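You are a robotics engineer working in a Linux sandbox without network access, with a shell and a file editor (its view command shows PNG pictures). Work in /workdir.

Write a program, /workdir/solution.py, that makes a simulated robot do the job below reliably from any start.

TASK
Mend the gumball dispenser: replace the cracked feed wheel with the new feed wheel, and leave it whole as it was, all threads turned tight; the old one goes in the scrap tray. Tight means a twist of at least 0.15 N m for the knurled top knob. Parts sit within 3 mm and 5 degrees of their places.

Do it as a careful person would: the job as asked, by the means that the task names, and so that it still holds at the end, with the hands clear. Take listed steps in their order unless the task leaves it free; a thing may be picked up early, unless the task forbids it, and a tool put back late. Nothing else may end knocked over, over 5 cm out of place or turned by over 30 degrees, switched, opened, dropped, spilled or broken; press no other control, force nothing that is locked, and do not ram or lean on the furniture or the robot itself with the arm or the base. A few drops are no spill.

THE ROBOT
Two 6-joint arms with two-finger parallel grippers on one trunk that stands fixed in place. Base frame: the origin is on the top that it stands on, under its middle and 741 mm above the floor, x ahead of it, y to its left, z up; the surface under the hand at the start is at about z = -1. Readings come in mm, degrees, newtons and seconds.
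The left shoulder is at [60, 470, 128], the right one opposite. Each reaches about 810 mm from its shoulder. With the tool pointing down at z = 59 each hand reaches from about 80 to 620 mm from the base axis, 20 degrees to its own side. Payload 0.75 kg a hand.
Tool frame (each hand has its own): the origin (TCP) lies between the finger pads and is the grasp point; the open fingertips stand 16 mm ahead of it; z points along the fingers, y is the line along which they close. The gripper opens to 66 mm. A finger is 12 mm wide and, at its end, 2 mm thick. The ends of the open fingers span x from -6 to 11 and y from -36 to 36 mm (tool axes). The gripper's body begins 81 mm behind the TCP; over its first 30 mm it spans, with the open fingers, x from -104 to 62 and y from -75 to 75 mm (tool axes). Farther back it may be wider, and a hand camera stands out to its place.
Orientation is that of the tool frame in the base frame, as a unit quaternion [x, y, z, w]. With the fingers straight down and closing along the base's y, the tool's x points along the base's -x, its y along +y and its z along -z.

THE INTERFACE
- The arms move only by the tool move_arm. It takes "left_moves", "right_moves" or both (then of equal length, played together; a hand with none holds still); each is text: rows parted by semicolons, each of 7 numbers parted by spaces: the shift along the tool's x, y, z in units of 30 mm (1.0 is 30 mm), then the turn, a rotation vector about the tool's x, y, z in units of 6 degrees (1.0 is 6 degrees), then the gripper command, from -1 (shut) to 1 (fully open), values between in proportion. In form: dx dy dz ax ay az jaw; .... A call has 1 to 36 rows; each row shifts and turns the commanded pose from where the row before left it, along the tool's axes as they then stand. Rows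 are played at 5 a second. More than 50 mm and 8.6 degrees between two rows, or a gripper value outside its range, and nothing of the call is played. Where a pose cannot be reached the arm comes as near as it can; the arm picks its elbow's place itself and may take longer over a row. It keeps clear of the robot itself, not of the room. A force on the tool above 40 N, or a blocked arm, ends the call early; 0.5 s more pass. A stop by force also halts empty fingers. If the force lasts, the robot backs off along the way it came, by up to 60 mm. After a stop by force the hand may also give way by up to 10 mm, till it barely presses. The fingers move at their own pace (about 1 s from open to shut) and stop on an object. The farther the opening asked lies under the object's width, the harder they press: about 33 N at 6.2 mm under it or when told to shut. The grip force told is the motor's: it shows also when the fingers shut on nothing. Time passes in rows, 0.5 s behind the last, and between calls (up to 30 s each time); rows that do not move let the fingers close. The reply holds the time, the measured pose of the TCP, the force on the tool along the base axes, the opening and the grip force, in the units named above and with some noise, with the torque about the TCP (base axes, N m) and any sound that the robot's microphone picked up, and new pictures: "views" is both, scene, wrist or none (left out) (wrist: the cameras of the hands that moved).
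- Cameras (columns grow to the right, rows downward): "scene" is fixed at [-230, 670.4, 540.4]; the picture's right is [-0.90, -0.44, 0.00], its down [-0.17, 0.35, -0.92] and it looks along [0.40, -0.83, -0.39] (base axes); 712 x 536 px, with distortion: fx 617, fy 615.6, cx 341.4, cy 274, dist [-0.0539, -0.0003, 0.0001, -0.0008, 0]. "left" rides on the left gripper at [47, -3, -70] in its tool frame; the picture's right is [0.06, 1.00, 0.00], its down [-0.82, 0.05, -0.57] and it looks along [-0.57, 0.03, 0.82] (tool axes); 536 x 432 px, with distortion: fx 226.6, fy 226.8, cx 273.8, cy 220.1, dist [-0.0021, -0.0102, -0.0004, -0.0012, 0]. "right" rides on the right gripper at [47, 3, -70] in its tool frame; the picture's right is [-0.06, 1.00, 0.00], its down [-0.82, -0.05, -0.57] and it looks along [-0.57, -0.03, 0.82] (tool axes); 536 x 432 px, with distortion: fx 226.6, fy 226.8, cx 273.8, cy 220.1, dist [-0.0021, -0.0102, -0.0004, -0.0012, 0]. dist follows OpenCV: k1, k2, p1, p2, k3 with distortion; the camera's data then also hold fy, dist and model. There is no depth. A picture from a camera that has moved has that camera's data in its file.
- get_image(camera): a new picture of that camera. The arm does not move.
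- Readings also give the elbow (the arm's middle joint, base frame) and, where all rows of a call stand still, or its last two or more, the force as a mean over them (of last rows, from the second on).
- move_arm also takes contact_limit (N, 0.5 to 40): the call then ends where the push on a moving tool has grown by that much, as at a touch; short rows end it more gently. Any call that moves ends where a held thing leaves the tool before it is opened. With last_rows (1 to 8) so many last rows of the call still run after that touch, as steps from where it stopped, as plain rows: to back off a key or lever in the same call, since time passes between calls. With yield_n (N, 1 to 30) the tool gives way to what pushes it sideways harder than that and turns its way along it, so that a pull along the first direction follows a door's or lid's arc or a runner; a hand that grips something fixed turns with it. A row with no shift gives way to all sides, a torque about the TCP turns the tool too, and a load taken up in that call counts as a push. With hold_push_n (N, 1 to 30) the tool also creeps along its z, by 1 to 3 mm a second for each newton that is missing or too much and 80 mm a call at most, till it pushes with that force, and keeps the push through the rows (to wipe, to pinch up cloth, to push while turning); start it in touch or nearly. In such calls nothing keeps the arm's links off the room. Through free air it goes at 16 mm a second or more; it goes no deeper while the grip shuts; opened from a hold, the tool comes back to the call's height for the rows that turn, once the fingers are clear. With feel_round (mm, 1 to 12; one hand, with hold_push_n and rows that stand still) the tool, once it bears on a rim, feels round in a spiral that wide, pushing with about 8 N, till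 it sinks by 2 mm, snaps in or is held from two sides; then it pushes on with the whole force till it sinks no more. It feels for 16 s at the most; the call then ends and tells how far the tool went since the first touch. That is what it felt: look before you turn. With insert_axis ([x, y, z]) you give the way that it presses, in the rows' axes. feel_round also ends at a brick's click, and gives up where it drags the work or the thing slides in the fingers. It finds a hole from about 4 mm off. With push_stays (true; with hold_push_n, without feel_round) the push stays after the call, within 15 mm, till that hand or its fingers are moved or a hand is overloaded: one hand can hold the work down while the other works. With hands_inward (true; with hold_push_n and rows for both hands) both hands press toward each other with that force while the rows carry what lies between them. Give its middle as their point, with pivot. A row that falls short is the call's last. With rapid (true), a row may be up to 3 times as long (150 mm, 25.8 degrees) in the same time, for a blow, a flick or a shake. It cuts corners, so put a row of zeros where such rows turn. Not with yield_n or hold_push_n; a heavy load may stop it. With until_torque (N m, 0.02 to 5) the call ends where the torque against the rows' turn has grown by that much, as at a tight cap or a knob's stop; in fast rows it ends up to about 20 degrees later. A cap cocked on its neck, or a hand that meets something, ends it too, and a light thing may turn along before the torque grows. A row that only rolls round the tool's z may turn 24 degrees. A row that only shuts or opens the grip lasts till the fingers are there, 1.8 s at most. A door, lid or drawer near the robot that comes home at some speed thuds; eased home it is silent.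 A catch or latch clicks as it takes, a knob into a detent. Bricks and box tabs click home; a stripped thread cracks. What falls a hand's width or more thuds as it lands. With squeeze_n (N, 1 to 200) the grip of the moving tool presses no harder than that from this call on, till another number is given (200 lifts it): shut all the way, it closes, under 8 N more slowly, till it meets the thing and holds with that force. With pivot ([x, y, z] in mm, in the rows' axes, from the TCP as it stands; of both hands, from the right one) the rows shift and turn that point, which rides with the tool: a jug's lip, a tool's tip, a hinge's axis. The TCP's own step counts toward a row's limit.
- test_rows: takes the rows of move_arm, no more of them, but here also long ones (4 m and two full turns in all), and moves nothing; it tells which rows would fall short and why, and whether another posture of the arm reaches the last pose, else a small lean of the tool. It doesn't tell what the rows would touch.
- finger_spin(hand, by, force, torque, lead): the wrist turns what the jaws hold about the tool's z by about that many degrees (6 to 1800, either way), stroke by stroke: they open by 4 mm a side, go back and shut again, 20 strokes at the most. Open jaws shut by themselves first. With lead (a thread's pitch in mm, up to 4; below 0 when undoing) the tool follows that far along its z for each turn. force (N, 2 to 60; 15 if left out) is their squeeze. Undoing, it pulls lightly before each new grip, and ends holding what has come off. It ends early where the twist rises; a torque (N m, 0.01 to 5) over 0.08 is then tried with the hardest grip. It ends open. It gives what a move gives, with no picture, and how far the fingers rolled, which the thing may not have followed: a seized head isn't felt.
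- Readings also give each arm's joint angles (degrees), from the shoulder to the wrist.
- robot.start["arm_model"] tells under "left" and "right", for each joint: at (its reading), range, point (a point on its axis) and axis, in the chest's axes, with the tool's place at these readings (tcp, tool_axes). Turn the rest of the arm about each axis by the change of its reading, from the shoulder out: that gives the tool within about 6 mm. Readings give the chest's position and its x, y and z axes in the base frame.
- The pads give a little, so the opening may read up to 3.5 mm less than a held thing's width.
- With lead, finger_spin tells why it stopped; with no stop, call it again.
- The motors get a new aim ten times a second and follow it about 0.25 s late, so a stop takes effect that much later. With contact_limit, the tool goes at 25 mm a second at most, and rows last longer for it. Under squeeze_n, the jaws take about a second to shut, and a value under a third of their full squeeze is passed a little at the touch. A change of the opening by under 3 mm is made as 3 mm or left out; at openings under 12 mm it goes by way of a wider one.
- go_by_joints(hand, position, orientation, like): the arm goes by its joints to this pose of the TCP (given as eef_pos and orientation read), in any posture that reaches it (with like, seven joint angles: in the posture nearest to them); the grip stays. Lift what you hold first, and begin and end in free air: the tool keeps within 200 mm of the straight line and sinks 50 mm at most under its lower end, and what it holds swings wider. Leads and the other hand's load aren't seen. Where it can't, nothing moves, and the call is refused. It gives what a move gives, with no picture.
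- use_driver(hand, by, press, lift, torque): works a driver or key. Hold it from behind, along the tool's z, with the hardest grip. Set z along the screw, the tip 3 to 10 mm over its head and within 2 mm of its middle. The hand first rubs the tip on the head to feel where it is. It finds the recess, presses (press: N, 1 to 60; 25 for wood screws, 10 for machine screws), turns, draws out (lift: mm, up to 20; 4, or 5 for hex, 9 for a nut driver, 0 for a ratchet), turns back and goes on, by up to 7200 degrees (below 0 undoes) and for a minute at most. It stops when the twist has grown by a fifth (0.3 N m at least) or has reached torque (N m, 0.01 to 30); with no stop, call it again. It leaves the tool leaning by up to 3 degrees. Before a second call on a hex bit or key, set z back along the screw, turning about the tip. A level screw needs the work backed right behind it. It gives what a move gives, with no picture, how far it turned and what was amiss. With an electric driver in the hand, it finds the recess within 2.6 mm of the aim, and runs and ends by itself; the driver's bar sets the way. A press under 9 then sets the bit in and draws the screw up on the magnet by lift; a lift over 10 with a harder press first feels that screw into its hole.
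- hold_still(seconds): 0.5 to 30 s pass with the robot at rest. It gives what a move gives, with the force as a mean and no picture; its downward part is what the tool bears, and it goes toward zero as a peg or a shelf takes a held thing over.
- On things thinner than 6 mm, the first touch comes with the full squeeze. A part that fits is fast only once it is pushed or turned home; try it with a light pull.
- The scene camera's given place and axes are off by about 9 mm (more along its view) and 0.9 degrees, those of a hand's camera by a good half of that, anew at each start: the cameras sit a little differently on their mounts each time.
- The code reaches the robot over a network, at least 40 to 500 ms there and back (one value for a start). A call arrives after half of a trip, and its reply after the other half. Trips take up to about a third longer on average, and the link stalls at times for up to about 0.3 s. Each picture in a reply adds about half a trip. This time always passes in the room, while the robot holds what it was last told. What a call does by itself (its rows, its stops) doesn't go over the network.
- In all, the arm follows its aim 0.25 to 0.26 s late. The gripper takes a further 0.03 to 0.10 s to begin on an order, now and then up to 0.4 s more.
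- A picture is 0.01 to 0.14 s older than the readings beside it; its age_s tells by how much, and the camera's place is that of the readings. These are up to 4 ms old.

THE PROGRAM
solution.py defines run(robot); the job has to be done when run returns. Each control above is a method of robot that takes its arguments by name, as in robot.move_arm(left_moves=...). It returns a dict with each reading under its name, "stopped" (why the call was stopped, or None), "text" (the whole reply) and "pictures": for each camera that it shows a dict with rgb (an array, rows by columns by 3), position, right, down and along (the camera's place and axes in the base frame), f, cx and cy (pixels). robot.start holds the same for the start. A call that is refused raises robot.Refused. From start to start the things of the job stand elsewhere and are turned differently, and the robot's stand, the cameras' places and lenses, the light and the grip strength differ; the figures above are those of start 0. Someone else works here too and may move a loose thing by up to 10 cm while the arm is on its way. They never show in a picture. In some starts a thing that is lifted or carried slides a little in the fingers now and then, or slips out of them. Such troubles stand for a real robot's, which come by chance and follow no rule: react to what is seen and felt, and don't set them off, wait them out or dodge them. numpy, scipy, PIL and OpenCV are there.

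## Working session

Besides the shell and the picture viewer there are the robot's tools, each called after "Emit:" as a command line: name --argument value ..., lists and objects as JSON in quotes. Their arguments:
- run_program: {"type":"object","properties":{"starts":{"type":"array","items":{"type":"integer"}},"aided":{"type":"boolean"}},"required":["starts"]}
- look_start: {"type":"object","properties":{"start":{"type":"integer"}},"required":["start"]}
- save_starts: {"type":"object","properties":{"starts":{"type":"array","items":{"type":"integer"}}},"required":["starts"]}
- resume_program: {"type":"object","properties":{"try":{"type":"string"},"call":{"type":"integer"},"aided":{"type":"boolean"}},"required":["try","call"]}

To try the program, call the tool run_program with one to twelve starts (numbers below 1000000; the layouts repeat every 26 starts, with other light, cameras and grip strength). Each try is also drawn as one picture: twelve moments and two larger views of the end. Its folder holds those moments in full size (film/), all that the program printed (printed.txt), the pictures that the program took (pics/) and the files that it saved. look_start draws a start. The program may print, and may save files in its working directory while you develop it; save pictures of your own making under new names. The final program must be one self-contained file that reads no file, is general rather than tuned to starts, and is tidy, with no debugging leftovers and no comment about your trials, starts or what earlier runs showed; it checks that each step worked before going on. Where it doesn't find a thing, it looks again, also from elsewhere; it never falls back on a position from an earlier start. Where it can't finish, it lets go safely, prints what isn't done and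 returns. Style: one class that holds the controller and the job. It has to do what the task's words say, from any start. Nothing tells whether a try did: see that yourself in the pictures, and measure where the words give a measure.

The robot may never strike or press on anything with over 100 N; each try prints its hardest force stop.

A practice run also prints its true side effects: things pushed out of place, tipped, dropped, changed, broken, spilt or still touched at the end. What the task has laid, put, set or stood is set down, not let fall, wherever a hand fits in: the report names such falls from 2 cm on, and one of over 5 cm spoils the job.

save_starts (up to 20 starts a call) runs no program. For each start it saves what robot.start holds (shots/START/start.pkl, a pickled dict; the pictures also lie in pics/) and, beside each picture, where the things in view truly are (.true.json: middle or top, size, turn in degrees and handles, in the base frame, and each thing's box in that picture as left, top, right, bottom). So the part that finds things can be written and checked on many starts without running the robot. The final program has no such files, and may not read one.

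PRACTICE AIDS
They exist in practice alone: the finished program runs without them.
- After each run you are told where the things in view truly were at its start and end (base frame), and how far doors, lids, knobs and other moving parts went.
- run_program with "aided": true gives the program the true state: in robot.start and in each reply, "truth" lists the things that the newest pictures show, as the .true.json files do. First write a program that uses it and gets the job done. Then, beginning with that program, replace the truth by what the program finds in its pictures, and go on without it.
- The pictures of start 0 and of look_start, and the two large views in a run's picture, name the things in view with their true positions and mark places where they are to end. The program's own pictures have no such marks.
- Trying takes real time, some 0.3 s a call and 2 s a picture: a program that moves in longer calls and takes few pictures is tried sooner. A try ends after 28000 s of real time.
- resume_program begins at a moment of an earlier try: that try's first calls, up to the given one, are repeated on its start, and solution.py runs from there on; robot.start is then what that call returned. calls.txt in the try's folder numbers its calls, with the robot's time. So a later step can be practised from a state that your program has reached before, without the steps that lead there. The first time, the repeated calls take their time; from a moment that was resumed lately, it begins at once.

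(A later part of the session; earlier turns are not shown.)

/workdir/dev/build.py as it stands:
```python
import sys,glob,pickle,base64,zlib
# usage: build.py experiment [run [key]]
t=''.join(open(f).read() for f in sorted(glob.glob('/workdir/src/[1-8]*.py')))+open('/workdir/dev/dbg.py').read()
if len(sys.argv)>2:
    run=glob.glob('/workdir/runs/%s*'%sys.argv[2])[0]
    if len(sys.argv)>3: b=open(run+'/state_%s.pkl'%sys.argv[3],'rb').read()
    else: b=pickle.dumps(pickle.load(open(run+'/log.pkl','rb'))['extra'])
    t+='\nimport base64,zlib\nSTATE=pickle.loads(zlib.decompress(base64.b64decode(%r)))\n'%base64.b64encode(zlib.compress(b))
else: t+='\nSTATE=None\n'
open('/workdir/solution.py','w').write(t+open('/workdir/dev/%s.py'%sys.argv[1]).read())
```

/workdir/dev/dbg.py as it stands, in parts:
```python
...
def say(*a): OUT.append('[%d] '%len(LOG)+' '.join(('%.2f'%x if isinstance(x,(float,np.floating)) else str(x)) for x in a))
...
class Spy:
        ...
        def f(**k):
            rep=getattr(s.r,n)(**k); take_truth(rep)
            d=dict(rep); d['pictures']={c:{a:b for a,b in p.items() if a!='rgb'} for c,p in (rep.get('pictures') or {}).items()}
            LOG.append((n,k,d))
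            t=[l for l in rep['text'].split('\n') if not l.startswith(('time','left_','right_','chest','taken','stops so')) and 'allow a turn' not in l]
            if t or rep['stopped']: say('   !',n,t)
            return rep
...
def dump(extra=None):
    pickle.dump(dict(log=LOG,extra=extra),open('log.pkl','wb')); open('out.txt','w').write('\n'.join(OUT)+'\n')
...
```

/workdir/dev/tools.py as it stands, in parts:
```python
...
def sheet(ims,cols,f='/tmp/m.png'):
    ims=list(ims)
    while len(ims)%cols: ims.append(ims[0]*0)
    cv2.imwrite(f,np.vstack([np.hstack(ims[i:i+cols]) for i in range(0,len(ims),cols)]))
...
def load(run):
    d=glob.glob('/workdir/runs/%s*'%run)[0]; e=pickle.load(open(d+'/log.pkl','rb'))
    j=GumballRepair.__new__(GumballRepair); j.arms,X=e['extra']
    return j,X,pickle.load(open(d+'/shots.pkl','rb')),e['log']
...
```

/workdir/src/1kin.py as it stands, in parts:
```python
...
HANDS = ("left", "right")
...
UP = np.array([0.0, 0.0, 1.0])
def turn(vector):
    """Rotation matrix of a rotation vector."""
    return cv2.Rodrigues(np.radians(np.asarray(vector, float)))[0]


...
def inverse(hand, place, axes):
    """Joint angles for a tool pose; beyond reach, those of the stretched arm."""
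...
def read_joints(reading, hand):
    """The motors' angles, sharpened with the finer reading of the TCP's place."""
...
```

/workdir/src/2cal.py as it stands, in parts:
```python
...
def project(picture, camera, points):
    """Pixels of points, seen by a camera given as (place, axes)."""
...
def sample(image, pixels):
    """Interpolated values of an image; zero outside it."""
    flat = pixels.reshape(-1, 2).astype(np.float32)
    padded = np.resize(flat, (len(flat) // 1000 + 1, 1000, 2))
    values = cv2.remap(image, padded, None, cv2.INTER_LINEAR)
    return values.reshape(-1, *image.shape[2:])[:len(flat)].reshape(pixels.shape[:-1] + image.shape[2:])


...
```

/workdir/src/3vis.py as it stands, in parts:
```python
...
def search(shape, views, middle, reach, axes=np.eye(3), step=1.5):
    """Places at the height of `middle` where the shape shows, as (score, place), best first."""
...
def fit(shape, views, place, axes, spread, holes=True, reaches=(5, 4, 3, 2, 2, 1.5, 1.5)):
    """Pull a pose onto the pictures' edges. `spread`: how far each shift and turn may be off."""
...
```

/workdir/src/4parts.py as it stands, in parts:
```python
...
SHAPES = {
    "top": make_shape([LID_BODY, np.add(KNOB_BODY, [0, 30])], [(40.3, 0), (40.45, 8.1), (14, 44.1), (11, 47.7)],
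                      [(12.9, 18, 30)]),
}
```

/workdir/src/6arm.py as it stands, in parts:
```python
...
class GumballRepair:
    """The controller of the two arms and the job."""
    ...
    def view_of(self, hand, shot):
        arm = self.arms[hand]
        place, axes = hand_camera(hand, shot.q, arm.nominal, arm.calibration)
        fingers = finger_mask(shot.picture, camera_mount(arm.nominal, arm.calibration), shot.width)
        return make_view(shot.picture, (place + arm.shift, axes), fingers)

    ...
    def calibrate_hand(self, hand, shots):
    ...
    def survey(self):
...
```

View /tmp/m.png

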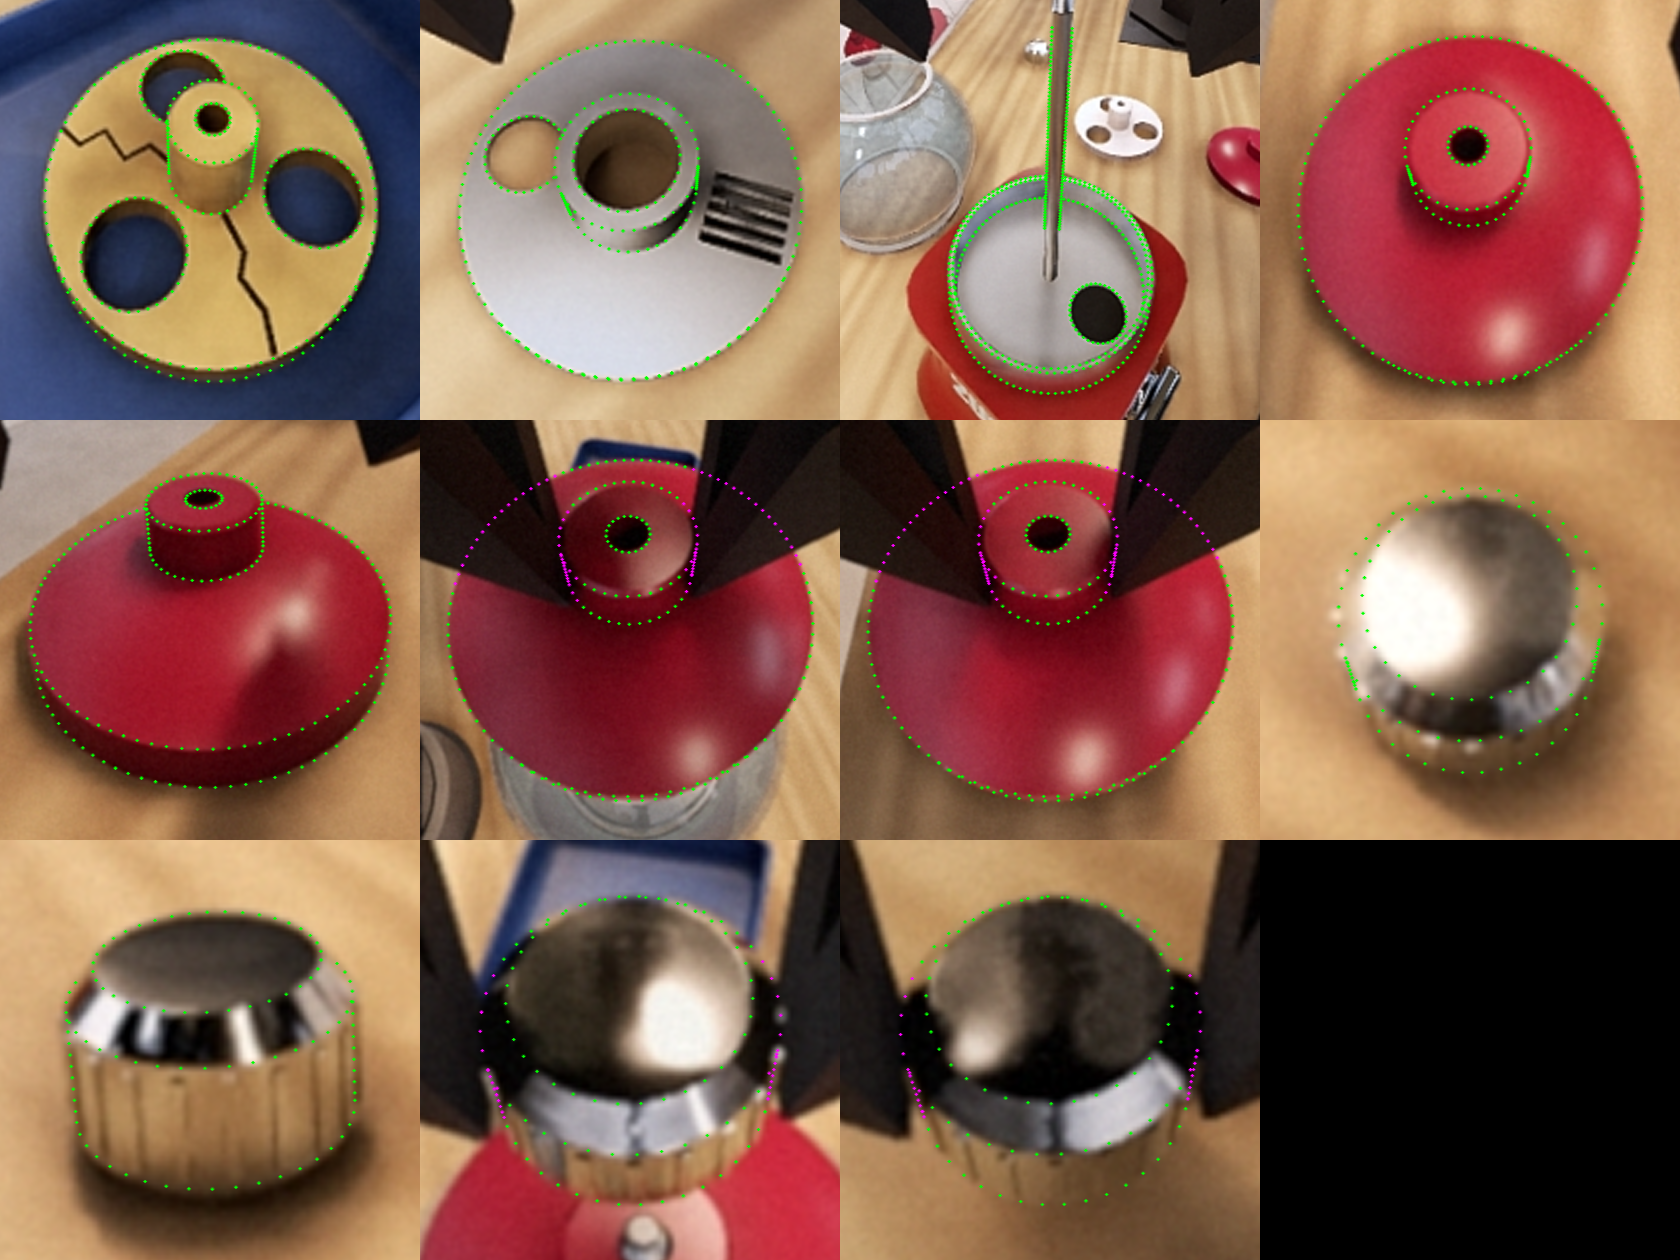

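```bash
cd /workdir && cat > dev/a3.py <<'E'
exec(open('dev/tools.py').read())
def series(run,prev,h):
    L=pickle.load(open(glob.glob('runs/%s*'%run)[0]+'/log.pkl','rb'))['log']
    p,R=pickle.load(open(glob.glob('runs/%s*'%prev)[0]+'/log.pkl','rb'))['extra'][0][h].aim; out=[]
    for i,(n,k,r) in enumerate(L):
        if h+'_moves' in k:
            rows=k[h+'_moves'].split(';')
            for row in rows:
                v=np.array(row.split(),float); p=p+R@v[:3]*30; R=R@turn(v[3:6]*6)
            out.append((i+1,len(rows),inverse(h,p,R),read_joints(r,h),r))
    return out
if __name__=='__main__':
    S=series(*sys.argv[1:4]); a,b=int(sys.argv[4]),int(sys.argv[5])
    for A,B in zip(S,S[1:]):
        if a<=B[0]<=b: print(B[0],B[1],'du',B[2]-A[2],'dq',B[3]-A[3],'u-q',B[2]-B[3])
E
python3 dev/a3.py 012 011 left 15 33 | sed 's/  */ /g'; python3 dev/a3.py 012 011 left 63 79 | sed 's/  */ /g'
```

```text
15 1 du [-0.06 0.01 0.28 -0.4 -0.75 0.51] dq [-0.18 0.07 0.61 -0.2 -1.29 0.6 ] u-q [ 0.24 -0.3 0.68 -1.67 -0.57 1.22]
16 3 du [-0.1 -5.15 -7.05 -0.38 10.18 0.6 ] dq [-0.17 -3.49 -6.15 -0.39 9.87 0.3 ] u-q [ 0.31 -1.96 -0.23 -1.65 -0.26 1.52]
17 2 du [ 0.41 2.94 -1.84 -0.36 0.32 0.22] dq [ 0.23 1.27 -1.94 -0.42 0.34 0.3 ] u-q [ 0.48 -0.28 -0.12 -1.6 -0.28 1.44]
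18 3 du [ 0.05 2.91 6.38 0.58 -8.84 -0.51] dq [ 0.21 2.64 5.52 0.3 -8.2 0. ] u-q [ 0.32 -0.01 0.75 -1.32 -0.92 0.93]
19 1 du [-0. 0.2 0.14 0.02 -0.27 -0.25] dq [-0.05 0.32 0.34 0.11 -0.54 -0.8 ] u-q [ 0.37 -0.13 0.54 -1.4 -0.65 1.48]
20 10 du [ 0.07 8.6 -3.28 0.23 -5.98 -0.22] dq [ 0.41 8.47 -2.82 0.1 -5.7 0.4 ] u-q [ 0.04 0. 0.08 -1.27 -0.93 0.86]
21 1 du [-0.45 0.07 0.93 0.04 -0.49 -0.12] dq [-0.11 0.1 0.21 0.6 -1.09 -0.7 ] u-q [-0.3 -0.04 0.8 -1.83 -0.32 1.44]
22 1 du [-0.23 -0. 0.05 -0.57 0.7 0.46] dq [ 0.02 0.04 -0. -0.61 -0.01 0.8 ] u-q [-0.55 -0.08 0.86 -1.79 0.38 1.1 ]
23 1 du [-0.24 0. -0. 0.4 0.41 -0.44] dq [-0.04 -0.09 -0.01 -0.39 0.41 0.3 ] u-q [-0.74 0.01 0.87 -0.99 0.38 0.36]
24 1 du [-0.2 0. -0. 0.32 0.24 -0.39] dq [-0.01 0.01 0. -0. 0. 0. ] u-q [-0.93 0.01 0.86 -0.67 0.62 -0.04]
25 1 du [-0.19 -0. 0. 0.35 0.19 -0.43] dq [-0.23 -0.04 -0.1 1.2 0.39 -1.4 ] u-q [-0.89 0.05 0.97 -1.52 0.42 0.94]
26 1 du [-0.02 -0. 0. -0.87 0.18 0.84] dq [-0.06 -0.06 0. -0.79 0.2 1. ] u-q [-0.85 0.11 0.96 -1.59 0.41 0.77]
27 1 du [ 0.02 0. 0. -0.01 -0.03 -0.06] dq [-0.01 -0.01 -0.01 -0.1 0.1 0.1 ] u-q [-0.83 0.12 0.97 -1.5 0.28 0.61]
28 1 du [0. 0. 0. 0. 0. 0.] dq [-0.23 -0.1 0.01 0.2 0.22 -0.5 ] u-q [-0.6 0.22 0.96 -1.7 0.06 1.11]
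29 1 du [0. 0. 0. 0. 0. 0.] dq [-0.01 0. 0. 0.1 -0. -0.1 ] u-q [-0.59 0.22 0.96 -1.8 0.06 1.21]
30 7 du [-0.01 -3.85 -3.27 -0.2 4.61 0.22] dq [-0.1 -1.15 -1.98 -0.8 4.51 0.9 ] u-q [-0.49 -2.48 -0.34 -1.19 0.17 0.53]
31 1 du [0. 0. 0. 0. 0. 0.] dq [ 0. -0.06 0. 0. 0.09 0. ] u-q [-0.5 -2.43 -0.34 -1.2 0.08 0.53]
32 34 du [ 0. -5.64 -19.53 -0.58 25.16 0.72] dq [ -0.45 -5.24 -20.03 -1.09 25.29 1.1 ] u-q [-0.05 -2.82 0.16 -0.69 -0.05 0.14]
33 1 du [0. 0. 0. 0. 0. 0.] dq [-0. -0.01 -0. 0. -0. 0. ] u-q [-0.05 -2.82 0.17 -0.69 -0.05 0.14]
63 2 du [ 0.28 7.71 -12.53 -1.05 14.4 0.97] dq [ 0.15 7.41 -11.16 -0.71 13.32 0.5 ] u-q [-0.19 -0.24 -0.01 -0.69 -0.05 0.12]
64 1 du [-0.09 0.18 -0.39 0.31 0.34 -0.4 ] dq [ 0.06 0.3 -0.41 -0.08 0.39 0.1 ] u-q [-0.35 -0.36 0.01 -0.29 -0.1 -0.37]
65 8 du [ 0.2 -3.8 -22.61 -0.57 26.51 0.72] dq [ -0.01 -3.48 -22.48 -0.1 26.4 0.2 ] u-q [-0.14 -0.68 -0.12 -0.76 0.01 0.15]
66 4 du [ -0.45 -10. 13.88 0.99 -15.49 -0.97] dq [ -0.54 -8.13 12.31 1.19 -14.48 -1.1 ] u-q [-0.06 -2.55 1.44 -0.96 -1.01 0.28]
67 7 du [ 0.17 6.34 19.49 0.26 -24.35 -0.53] dq [ 0.27 4.35 19.52 -0.11 -24.5 -0.4 ] u-q [-0.15 -0.56 1.41 -0.59 -0.85 0.15]
68 1 du [-0. 0.18 0.15 0.16 -0.04 -0.04] dq [ 0.06 0.35 0.09 -0.19 -0.1 0.3 ] u-q [-0.22 -0.74 1.48 -0.24 -0.8 -0.18]
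69 11 du [ 0.07 8.6 -3.28 0.23 -5.98 -0.22] dq [ 0.16 8.2 -2.23 0.59 -5.62 -0.3 ] u-q [-0.3 -0.34 0.43 -0.6 -1.17 -0.1 ]
70 1 du [-0.12 0.21 -0.18 0.04 -0.23 -0.19] dq [ 0. 0.38 -0.42 0. -0.11 -0.1 ] u-q [-0.43 -0.52 0.68 -0.56 -1.29 -0.19]
71 1 du [-0.13 -0.06 0.12 0.06 0.36 -0.13] dq [-0.11 0. 0.02 0.2 -0.09 -0.3 ] u-q [-0.45 -0.58 0.77 -0.71 -0.84 -0.02]
72 1 du [-0.05 -0. -0. -0.33 0.04 0.22] dq [-0.11 0.04 -0.02 0.1 -0.01 -0.3 ] u-q [-0.39 -0.62 0.79 -1.13 -0.79 0.5 ]
73 1 du [ 0.03 -0. 0. -0.14 0.07 0.28] dq [-0.01 -0. 0. -0. 0. -0.1 ] u-q [-0.35 -0.61 0.79 -1.28 -0.72 0.88]
74 1 du [0. 0. 0. 0. 0. 0.] dq [-0.06 -0.02 -0.06 -0.1 0.12 0.1 ] u-q [-0.29 -0.6 0.85 -1.18 -0.85 0.78]
75 1 du [0. 0. 0. 0. 0. 0.] dq [0. 0. 0. 0. 0. 0.] u-q [-0.29 -0.6 0.85 -1.18 -0.85 0.78]
76 7 du [ 0.01 -3.85 -2.38 -0.31 4.37 0.33] dq [-0.08 -1.67 -2.11 -0.8 3.99 1. ] u-q [-0.2 -2.78 0.58 -0.69 -0.46 0.11]
77 1 du [0. 0. 0. 0. 0. 0.] dq [ 0.01 -0.01 -0. -0.1 0. 0.1 ] u-q [-0.22 -2.77 0.58 -0.6 -0.46 0.01]
78 34 du [ -0. -5.64 -19.53 -0.58 25.16 0.72] dq [ 0.05 -5.94 -19.2 -0.61 24.91 0.7 ] u-q [-0.27 -2.46 0.26 -0.57 -0.21 0.03]
79 1 du [0. 0. 0. 0. 0. 0.] dq [-0. 0. -0.04 0. 0.07 0. ] u-q [-0.27 -2.47 0.29 -0.57 -0.28 0.03]
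```

```bash
cd /workdir
cat > dev/e11.py <<'E'
def run(robot):
    j=GumballRepair(Spy(robot))
    try: j.survey()
    except Exception: say(traceback.format_exc())
    finally: dump((j.arms,TRUTH))
E
python3 dev/build.py e11
```

```text
(no output)
```

Emit:
run_program --starts '[27,28,29,30,31,33,34,37,39,40,42,46]' --aided true

```text
start 27: the program ran to its end; ended at 50 s after 24 calls; force stops 0; side effects: none; picture: runs/013_start27/film.png
truly, at the start (base frame, mm): red machine base middle [77.0, -125.0, 112.0], turned -79.0 degrees; new feed wheel middle [147.0, -326.0, 13.0], turned 142.0 degrees; brush plate middle [79.0, -125.0, 103.0], turned -79.0 degrees; gumball globe middle [79.0, -125.0, 140.0], turned -79.0 degrees; globe lid middle [79.0, -125.0, 203.0], turned -79.0 degrees; knurled top knob middle [79.0, -125.0, 227.0], turned -79.0 degrees; scrap tray top [20.0, 149.0, 2.0], turned 8.0 degrees; gumball refill jar middle [460.0, 361.0, 63.0], turned -86.0 degrees; leaflet middle [491.0, -390.0, 131.0], turned -90.0 degrees
truly, at the end (base frame, mm): red machine base middle [77.0, -125.0, 112.0], turned -79.0 degrees; new feed wheel middle [147.0, -326.0, 13.0], turned 142.0 degrees; brush plate middle [79.0, -125.0, 103.0], turned -79.0 degrees; gumball globe middle [79.0, -125.0, 140.0], turned -79.0 degrees; globe lid middle [79.0, -125.0, 203.0], turned -79.0 degrees; knurled top knob middle [79.0, -125.0, 227.0], turned -79.0 degrees; cracked feed wheel middle [79.0, -125.0, 101.0], turned -79.0 degrees; scrap tray top [20.0, 149.0, 2.0], turned 8.0 degrees; gumball refill jar middle [460.0, 361.0, 63.0], turned -86.0 degrees; leaflet middle [491.0, -390.0, 131.0], turned -90.0 degrees

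start 28: the program ran to its end; ended at 57 s after 24 calls; force stops 0; side effects: none; picture: runs/013_start28/film.png
truly, at the start (base frame, mm): red machine base middle [283.0, -81.0, 109.0], turned -120.0 degrees; new feed wheel middle [127.0, -103.0, 10.0], turned -23.0 degrees; brush plate middle [285.0, -82.0, 100.0], turned -120.0 degrees; gumball globe middle [285.0, -82.0, 137.0], turned -120.0 degrees; globe lid middle [285.0, -82.0, 200.0], turned -120.0 degrees; knurled top knob middle [285.0, -82.0, 224.0], turned -120.0 degrees; cracked feed wheel middle [285.0, -82.0, 98.0], turned -120.0 degrees; scrap tray top [160.0, 164.0, -1.0], turned 24.0 degrees; gumball refill jar middle [493.0, 310.0, 60.0], turned -91.0 degrees; leaflet middle [369.0, -481.0, 128.0], turned -90.0 degrees
truly, at the end (base frame, mm): red machine base middle [283.0, -81.0, 109.0], turned -120.0 degrees; new feed wheel middle [127.0, -103.0, 10.0], turned -23.0 degrees; brush plate middle [285.0, -82.0, 100.0], turned -120.0 degrees; gumball globe middle [285.0, -82.0, 137.0], turned -120.0 degrees; globe lid middle [285.0, -82.0, 200.0], turned -120.0 degrees; knurled top knob middle [285.0, -82.0, 224.0], turned -120.0 degrees; cracked feed wheel middle [285.0, -82.0, 98.0], turned -120.0 degrees; scrap tray top [160.0, 164.0, -1.0], turned 24.0 degrees; leaflet middle [369.0, -481.0, 128.0], turned -90.0 degrees; gumball refill jar middle [493.0, 310.0, 60.0], turned -91.0 degrees; scrap tray middle [160.0, 164.0, 9.0], turned -66.0 degrees

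start 29: the program ran to its end; ended at 59 s after 24 calls; force stops 0; side effects: none; picture: runs/013_start29/film.png
truly, at the start (base frame, mm): red machine base middle [173.0, -200.0, 105.0], turned -83.0 degrees; new feed wheel middle [-22.0, -304.0, 6.0], turned 164.0 degrees; brush plate middle [176.0, -199.0, 96.0], turned -83.0 degrees; gumball globe middle [176.0, -199.0, 133.0], turned -83.0 degrees; globe lid middle [176.0, -199.0, 196.0], turned -83.0 degrees; knurled top knob middle [176.0, -199.0, 219.0], turned -83.0 degrees; leaflet middle [409.0, -454.0, 123.0], turned -90.0 degrees; gumball refill jar middle [462.0, 260.0, 56.0], turned -94.0 degrees
truly, at the end (base frame, mm): red machine base middle [173.0, -200.0, 105.0], turned -83.0 degrees; new feed wheel middle [-22.0, -304.0, 6.0], turned 164.0 degrees; brush plate middle [176.0, -199.0, 96.0], turned -83.0 degrees; gumball globe middle [176.0, -199.0, 133.0], turned -83.0 degrees; globe lid middle [176.0, -199.0, 196.0], turned -83.0 degrees; knurled top knob middle [176.0, -199.0, 219.0], turned -83.0 degrees; cracked feed wheel middle [176.0, -199.0, 94.0], turned -83.0 degrees; scrap tray top [97.0, 219.0, -5.0], turned -15.0 degrees; leaflet middle [409.0, -454.0, 123.0], turned -90.0 degrees; gumball refill jar middle [462.0, 260.0, 56.0], turned -94.0 degrees; scrap tray middle [97.0, 219.0, 5.0], turned -105.0 degrees

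start 30: the program ran to its end; ended at 53 s after 24 calls; force stops 0; side effects: none; picture: runs/013_start30/film.png
truly, at the start (base frame, mm): red machine base middle [214.0, -30.0, 110.0], turned -42.0 degrees; new feed wheel middle [66.0, -308.0, 10.0], turned 103.0 degrees; brush plate middle [216.0, -28.0, 100.0], turned -42.0 degrees; gumball globe middle [216.0, -28.0, 137.0], turned -42.0 degrees; globe lid middle [216.0, -28.0, 200.0], turned -42.0 degrees; knurled top knob middle [216.0, -28.0, 224.0], turned -42.0 degrees; cracked feed wheel middle [216.0, -28.0, 98.0], turned -42.0 degrees; scrap tray top [171.0, 157.0, -1.0], turned 9.0 degrees; scrap tray middle [171.0, 157.0, 9.0], turned -81.0 degrees; gumball refill jar middle [433.0, 356.0, 60.0], turned -84.0 degrees; leaflet middle [465.0, -380.0, 128.0], turned -91.0 degrees
truly, at the end (base frame, mm): red machine base middle [214.0, -30.0, 110.0], turned -42.0 degrees; new feed wheel middle [66.0, -308.0, 10.0], turned 103.0 degrees; brush plate middle [216.0, -28.0, 100.0], turned -42.0 degrees; gumball globe middle [216.0, -28.0, 137.0], turned -42.0 degrees; globe lid middle [216.0, -28.0, 200.0], turned -42.0 degrees; knurled top knob middle [216.0, -28.0, 224.0], turned -42.0 degrees; cracked feed wheel middle [216.0, -28.0, 98.0], turned -42.0 degrees; scrap tray top [171.0, 157.0, -1.0], turned 9.0 degrees; leaflet middle [465.0, -380.0, 128.0], turned -91.0 degrees; gumball refill jar middle [433.0, 356.0, 60.0], turned -84.0 degrees; scrap tray middle [171.0, 157.0, 9.0], turned -81.0 degrees

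start 31: the program ran to its end; ended at 52 s after 24 calls; force stops 0; side effects: none; picture: runs/013_start31/film.png
truly, at the start (base frame, mm): red machine base middle [306.0, -23.0, 108.0], turned -24.0 degrees; new feed wheel middle [90.0, -284.0, 9.0], turned -130.0 degrees; brush plate middle [307.0, -21.0, 99.0], turned -24.0 degrees; gumball globe middle [307.0, -21.0, 136.0], turned -24.0 degrees; globe lid middle [307.0, -21.0, 199.0], turned -24.0 degrees; knurled top knob middle [307.0, -21.0, 223.0], turned -24.0 degrees; cracked feed wheel middle [307.0, -21.0, 97.0], turned -24.0 degrees; scrap tray top [61.0, 179.0, -2.0], turned -20.0 degrees; scrap tray middle [61.0, 179.0, 8.0], turned -110.0 degrees; gumball refill jar middle [481.0, 346.0, 59.0], turned -86.0 degrees
truly, at the end (base frame, mm): red machine base middle [306.0, -23.0, 108.0], turned -24.0 degrees; new feed wheel middle [90.0, -284.0, 9.0], turned -130.0 degrees; brush plate middle [307.0, -21.0, 99.0], turned -24.0 degrees; gumball globe middle [307.0, -21.0, 136.0], turned -24.0 degrees; globe lid middle [307.0, -21.0, 199.0], turned -24.0 degrees; knurled top knob middle [307.0, -21.0, 223.0], turned -24.0 degrees; cracked feed wheel middle [307.0, -21.0, 97.0], turned -24.0 degrees; scrap tray top [61.0, 179.0, -2.0], turned -20.0 degrees; gumball refill jar middle [481.0, 346.0, 59.0], turned -86.0 degrees; leaflet middle [493.0, -444.0, 127.0], turned -99.0 degrees

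start 33: the program ran to its end; ended at 53 s after 24 calls; force stops 0; side effects: none; picture: runs/013_start33/film.png
truly, at the start (base frame, mm): red machine base middle [206.0, 12.0, 105.0], turned -98.0 degrees; new feed wheel middle [18.0, -196.0, 6.0], turned -18.0 degrees; brush plate middle [209.0, 12.0, 96.0], turned -98.0 degrees; gumball globe middle [209.0, 12.0, 133.0], turned -98.0 degrees; globe lid middle [209.0, 12.0, 196.0], turned -98.0 degrees; knurled top knob middle [209.0, 12.0, 220.0], turned -98.0 degrees; cracked feed wheel middle [209.0, 12.0, 94.0], turned -98.0 degrees; scrap tray top [217.0, 298.0, -5.0], turned 34.0 degrees; leaflet middle [395.0, -405.0, 124.0], turned -79.0 degrees; scrap tray middle [217.0, 298.0, 5.0], turned -56.0 degrees; gumball refill jar middle [525.0, 340.0, 56.0], turned -94.0 degrees
truly, at the end (base frame, mm): red machine base middle [206.0, 12.0, 105.0], turned -98.0 degrees; new feed wheel middle [18.0, -196.0, 6.0], turned -18.0 degrees; brush plate middle [209.0, 12.0, 96.0], turned -98.0 degrees; gumball globe middle [209.0, 12.0, 133.0], turned -98.0 degrees; globe lid middle [209.0, 12.0, 196.0], turned -98.0 degrees; knurled top knob middle [209.0, 12.0, 220.0], turned -98.0 degrees; cracked feed wheel middle [209.0, 12.0, 94.0], turned -98.0 degrees; scrap tray top [217.0, 298.0, -5.0], turned 34.0 degrees; leaflet middle [395.0, -405.0, 124.0], turned -79.0 degrees; gumball refill jar middle [525.0, 340.0, 56.0], turned -94.0 degrees; scrap tray middle [217.0, 298.0, 5.0], turned -56.0 degrees

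start 34: the program ran to its end; ended at 53 s after 24 calls; force stops 0; side effects: none; picture: runs/013_start34/film.png
truly, at the start (base frame, mm): red machine base middle [159.0, -49.0, 110.0], turned -76.0 degrees; new feed wheel middle [8.0, -195.0, 11.0], turned -47.0 degrees; brush plate middle [161.0, -49.0, 101.0], turned -76.0 degrees; gumball globe middle [161.0, -49.0, 138.0], turned -76.0 degrees; globe lid middle [161.0, -49.0, 201.0], turned -76.0 degrees; knurled top knob middle [161.0, -49.0, 225.0], turned -76.0 degrees; cracked feed wheel middle [161.0, -49.0, 99.0], turned -76.0 degrees; scrap tray top [55.0, 176.0, 0.0], turned 1.0 degrees; gumball refill jar middle [444.0, 346.0, 61.0], turned -91.0 degrees; leaflet middle [355.0, -444.0, 128.0], turned -101.0 degrees
truly, at the end (base frame, mm): red machine base middle [159.0, -49.0, 110.0], turned -76.0 degrees; new feed wheel middle [8.0, -195.0, 11.0], turned -47.0 degrees; brush plate middle [161.0, -49.0, 101.0], turned -76.0 degrees; gumball globe middle [161.0, -49.0, 138.0], turned -76.0 degrees; globe lid middle [161.0, -49.0, 201.0], turned -76.0 degrees; knurled top knob middle [161.0, -49.0, 225.0], turned -76.0 degrees; cracked feed wheel middle [161.0, -49.0, 99.0], turned -76.0 degrees; scrap tray top [55.0, 176.0, 0.0], turned 1.0 degrees; leaflet middle [355.0, -444.0, 128.0], turned -101.0 degrees; gumball refill jar middle [444.0, 346.0, 61.0], turned -91.0 degrees

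start 37: the program ran to its end; ended at 48 s after 24 calls; force stops 0; side effects: none; picture: runs/013_start37/film.png
truly, at the start (base frame, mm): red machine base middle [5.0, 134.0, 109.0], turned -98.0 degrees; new feed wheel middle [114.0, -179.0, 10.0], turned -12.0 degrees; brush plate middle [8.0, 134.0, 100.0], turned -98.0 degrees; gumball globe middle [8.0, 134.0, 137.0], turned -98.0 degrees; globe lid middle [8.0, 134.0, 200.0], turned -98.0 degrees; knurled top knob middle [8.0, 134.0, 224.0], turned -98.0 degrees; leaflet middle [310.0, -267.0, 128.0], turned -84.0 degrees; gumball refill jar middle [421.0, 487.0, 60.0], turned -94.0 degrees; scrap tray middle [52.0, 287.0, 9.0], turned -98.0 degrees
truly, at the end (base frame, mm): red machine base middle [5.0, 134.0, 109.0], turned -98.0 degrees; new feed wheel middle [114.0, -179.0, 10.0], turned -12.0 degrees; brush plate middle [8.0, 134.0, 100.0], turned -98.0 degrees; gumball globe middle [8.0, 134.0, 137.0], turned -98.0 degrees; globe lid middle [8.0, 134.0, 200.0], turned -98.0 degrees; knurled top knob middle [8.0, 134.0, 224.0], turned -98.0 degrees; cracked feed wheel middle [8.0, 134.0, 98.0], turned -98.0 degrees; scrap tray top [52.0, 287.0, -1.0], turned -8.0 degrees; leaflet middle [310.0, -267.0, 128.0], turned -84.0 degrees; gumball refill jar middle [421.0, 487.0, 60.0], turned -94.0 degrees; scrap tray middle [52.0, 287.0, 9.0], turned -98.0 degrees

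start 39: the program ran to its end; ended at 56 s after 24 calls; force stops 0; side effects: none; picture: runs/013_start39/film.png
truly, at the start (base frame, mm): red machine base middle [178.0, -16.0, 111.0], turned -70.0 degrees; new feed wheel middle [70.0, -324.0, 12.0], turned 136.0 degrees; brush plate middle [180.0, -15.0, 102.0], turned -70.0 degrees; gumball globe middle [180.0, -15.0, 139.0], turned -70.0 degrees; globe lid middle [180.0, -15.0, 202.0], turned -70.0 degrees; knurled top knob middle [180.0, -15.0, 226.0], turned -70.0 degrees; cracked feed wheel middle [180.0, -15.0, 100.0], turned -70.0 degrees; scrap tray top [130.0, 202.0, 1.0], turned 40.0 degrees; gumball refill jar middle [409.0, 371.0, 62.0], turned -88.0 degrees; scrap tray middle [130.0, 202.0, 11.0], turned -50.0 degrees; leaflet middle [417.0, -404.0, 130.0], turned -95.0 degrees
truly, at the end (base frame, mm): red machine base middle [178.0, -16.0, 111.0], turned -70.0 degrees; new feed wheel middle [70.0, -324.0, 12.0], turned 136.0 degrees; brush plate middle [180.0, -15.0, 102.0], turned -70.0 degrees; gumball globe middle [180.0, -15.0, 139.0], turned -70.0 degrees; globe lid middle [180.0, -15.0, 202.0], turned -70.0 degrees; knurled top knob middle [180.0, -15.0, 226.0], turned -70.0 degrees; cracked feed wheel middle [180.0, -15.0, 100.0], turned -70.0 degrees; scrap tray top [130.0, 202.0, 1.0], turned 40.0 degrees; leaflet middle [417.0, -404.0, 130.0], turned -95.0 degrees; gumball refill jar middle [409.0, 371.0, 62.0], turned -88.0 degrees; scrap tray middle [130.0, 202.0, 11.0], turned -50.0 degrees

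start 40: the program ran to its end; ended at 57 s after 24 calls; force stops 0; side effects: none; picture: runs/013_start40/film.png
truly, at the start (base frame, mm): red machine base middle [261.0, -152.0, 109.0], turned -131.0 degrees; new feed wheel middle [115.0, -278.0, 10.0], turned -111.0 degrees; brush plate middle [263.0, -154.0, 100.0], turned -131.0 degrees; gumball globe middle [263.0, -154.0, 137.0], turned -131.0 degrees; globe lid middle [263.0, -154.0, 200.0], turned -131.0 degrees; knurled top knob middle [263.0, -154.0, 224.0], turned -131.0 degrees; cracked feed wheel middle [263.0, -154.0, 98.0], turned -131.0 degrees; scrap tray top [211.0, 159.0, -1.0], turned -21.0 degrees; gumball refill jar middle [460.0, 382.0, 60.0], turned -83.0 degrees; leaflet middle [510.0, -389.0, 128.0], turned -81.0 degrees
truly, at the end (base frame, mm): red machine base middle [261.0, -152.0, 109.0], turned -131.0 degrees; new feed wheel middle [115.0, -278.0, 10.0], turned -111.0 degrees; brush plate middle [263.0, -154.0, 100.0], turned -131.0 degrees; gumball globe middle [263.0, -154.0, 137.0], turned -131.0 degrees; globe lid middle [263.0, -154.0, 200.0], turned -131.0 degrees; knurled top knob middle [263.0, -154.0, 224.0], turned -131.0 degrees; cracked feed wheel middle [263.0, -154.0, 98.0], turned -131.0 degrees; scrap tray top [211.0, 159.0, -1.0], turned -21.0 degrees; gumball refill jar middle [460.0, 382.0, 60.0], turned -83.0 degrees; leaflet middle [510.0, -389.0, 128.0], turned -81.0 degrees; scrap tray middle [211.0, 159.0, 9.0], turned -111.0 degrees

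start 42: the program ran to its end; ended at 49 s after 24 calls; force stops 0; side effects: none; picture: runs/013_start42/film.png
truly, at the start (base frame, mm): red machine base middle [143.0, -92.0, 110.0], turned -25.0 degrees; new feed wheel middle [196.0, -245.0, 11.0], turned 107.0 degrees; brush plate middle [144.0, -90.0, 101.0], turned -25.0 degrees; gumball globe middle [144.0, -90.0, 138.0], turned -25.0 degrees; globe lid middle [144.0, -90.0, 201.0], turned -25.0 degrees; knurled top knob middle [144.0, -90.0, 225.0], turned -25.0 degrees; cracked feed wheel middle [144.0, -90.0, 99.0], turned -25.0 degrees; scrap tray top [152.0, 110.0, 0.0], turned -34.0 degrees; leaflet middle [395.0, -420.0, 129.0], turned -83.0 degrees; gumball refill jar middle [445.0, 371.0, 61.0], turned -85.0 degrees
truly, at the end (base frame, mm): red machine base middle [143.0, -92.0, 110.0], turned -25.0 degrees; new feed wheel middle [196.0, -245.0, 11.0], turned 107.0 degrees; brush plate middle [144.0, -90.0, 101.0], turned -25.0 degrees; gumball globe middle [144.0, -90.0, 138.0], turned -25.0 degrees; globe lid middle [144.0, -90.0, 201.0], turned -25.0 degrees; knurled top knob middle [144.0, -90.0, 225.0], turned -25.0 degrees; cracked feed wheel middle [144.0, -90.0, 99.0], turned -25.0 degrees; scrap tray top [152.0, 110.0, 0.0], turned -34.0 degrees; leaflet middle [395.0, -420.0, 129.0], turned -83.0 degrees; gumball refill jar middle [445.0, 371.0, 61.0], turned -85.0 degrees; scrap tray middle [152.0, 110.0, 10.0], turned -124.0 degrees

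start 46: the program ran to its end; ended at 55 s after 24 calls; force stops 0; side effects: none; picture: runs/013_start46/film.png
truly, at the start (base frame, mm): red machine base middle [130.0, -150.0, 107.0], turned -68.0 degrees; new feed wheel middle [220.0, -314.0, 8.0], turned 78.0 degrees; brush plate middle [132.0, -149.0, 98.0], turned -68.0 degrees; gumball globe middle [132.0, -149.0, 135.0], turned -68.0 degrees; globe lid middle [132.0, -149.0, 198.0], turned -68.0 degrees; knurled top knob middle [132.0, -149.0, 222.0], turned -68.0 degrees; scrap tray top [56.0, 188.0, -3.0], turned -10.0 degrees; leaflet middle [455.0, -412.0, 126.0], turned -83.0 degrees; gumball refill jar middle [482.0, 360.0, 58.0], turned -91.0 degrees
truly, at the end (base frame, mm): red machine base middle [130.0, -150.0, 107.0], turned -68.0 degrees; new feed wheel middle [220.0, -314.0, 8.0], turned 78.0 degrees; brush plate middle [132.0, -149.0, 98.0], turned -68.0 degrees; gumball globe middle [132.0, -149.0, 135.0], turned -68.0 degrees; globe lid middle [132.0, -149.0, 198.0], turned -68.0 degrees; knurled top knob middle [132.0, -149.0, 222.0], turned -68.0 degrees; cracked feed wheel middle [132.0, -149.0, 96.0], turned -68.0 degrees; scrap tray top [56.0, 188.0, -3.0], turned -10.0 degrees; leaflet middle [455.0, -412.0, 126.0], turned -83.0 degrees; gumball refill jar middle [482.0, 360.0, 58.0], turned -91.0 degrees
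```

```bash
cd /workdir && mkdir -p cache && cat > dev/prep.py <<'E'
# cache/NN.pkl = (arms, shots, truth) from the survey of a run
exec(open('/workdir/dev/tools.py').read())
for d in sys.argv[1:]:
    e=pickle.load(open(d+'/log.pkl','rb')); j=GumballRepair.__new__(GumballRepair); j.arms,T=e['extra']; shots={}; t=time.time(); n=[]
    for h in HANDS:
        files=sorted(glob.glob(d+'/pics/*_%s.png'%h))[1:]; R=[r for _,_,r in e['log'] if h in r['pictures']][:12]
        shots[h]=[SimpleNamespace(picture=dict(r['pictures'][h],rgb=cv2.imread(f)[:,:,::-1].copy()),q=read_joints(r,h),width=r[h+'_width']) for r,f in zip(R,files)]
        n.append(j.calibrate_hand(h,shots[h]))
        W=[j.view_of(h,s) for s in shots[h]]; P=np.array(T['globe lid']['centre'])-15*UP
        s,p=max((search(SHAPES['top'],W,P+dz*UP,17)[0] for dz in (-6,-3,0,3,6)),key=lambda a:a[0]); p,_=fit(SHAPES['top'],W,p,np.eye(3),[9,9,9,0,0,0]); j.arms[h].shift=P-p; n+=[round(float(s),2),P-p]
    print(d,*n,round(time.time()-t)); pickle.dump((j.arms,shots,T),open('cache/%s.pkl'%d.split('start')[1],'wb'))
E
export OMP_NUM_THREADS=1 OPENBLAS_NUM_THREADS=1; (python3 dev/prep.py runs/013_start{27,28,29,30,31,33} & python3 dev/prep.py runs/013_start{34,37,39,40,42,46}; wait)
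cat >> dev/tools.py <<'E'
def cached(n):
    j=GumballRepair.__new__(GumballRepair); j.arms,shots,T=pickle.load(open('/workdir/cache/%s.pkl'%n,'rb'))
    return j,{h:[j.view_of(h,s) for s in shots[h]] for h in HANDS},T
CACHED=sorted(int(f.split('/')[-1][:-4]) for f in glob.glob('/workdir/cache/*.pkl'))
E
cat > dev/t8.py <<'E'
exec(open('dev/tools.py').read())
ims=[]
for n in CACHED:
    j,V,T=cached(n); z=T['globe lid']['centre'][2]-205
    y,x=np.meshgrid(np.arange(600,-600,-2.),np.arange(600,-150,-2.)); P=np.dstack([x,y,x*0+z]); C=[]
    for v in V['left']+V['right']:
        px=project(v.picture,v.camera,P); c=sample(v.image,px); c[sample(v.usable,px)<.99]=np.nan; C.append(c)
    C=np.sort(np.array(C),axis=0); k=(~np.isnan(C)).sum(0); m=np.nan_to_num(np.take_along_axis(C,(k//2)[None],0)[0])
    im=np.ascontiguousarray(m[:,:,::-1].astype(np.uint8)); cv2.putText(im,str(n),(5,20),0,.7,(0,255,0),2); ims.append(im)
sheet(ims,3)
E
python3 dev/t8.py
```

```text
runs/013_start34 2003 0.6 [0.62 0.72 1.23] 1549 0.7 [16.29 -2.66 -1.19] 5
runs/013_start37 1287 0.47 [-3.12  2.14  1.75] 1897 0.6 [11.84 -3.52  1.87] 5
runs/013_start39 1982 0.64 [12.18  8.96  2.07] 1583 0.64 [ 1.48 -3.32  1.17] 5
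runs/013_start40 1345 0.65 [0.25 0.52 1.74] 1672 0.74 [-7.84  3.98 -1.89] 5
runs/013_start42 1622 0.66 [0.48 2.48 0.64] 2467 0.71 [ 8.3  -2.94 -0.12] 5
runs/013_start46 2485 0.57 [2.74 1.71 1.15] 2327 0.76 [-0.16  1.59 -0.99] 5
runs/013_start27 2631 0.71 [-7.92 -0.94 -0.18] 1755 0.66 [-5.17  1.02 -2.32] 5
runs/013_start28 1437 0.59 [-11.39  -8.56  -1.5 ] 1847 0.69 [ 1.84  2.21 -2.18] 5
runs/013_start29 1330 0.56 [15.3   8.4   2.06] 2776 0.76 [-8.92  0.71 -1.27] 5
runs/013_start30 1209 0.65 [-0.47 -3.43 -3.28] 2307 0.72 [-4.24  6.13 -0.17] 5
runs/013_start31 1698 0.65 [-5.49 -0.95 -3.82] 1533 0.68 [-6.28  6.65  0.18] 5
runs/013_start33 1464 0.62 [12.55  8.65  1.99] 1770 0.65 [-8.66  1.3  -0.37] 5
```

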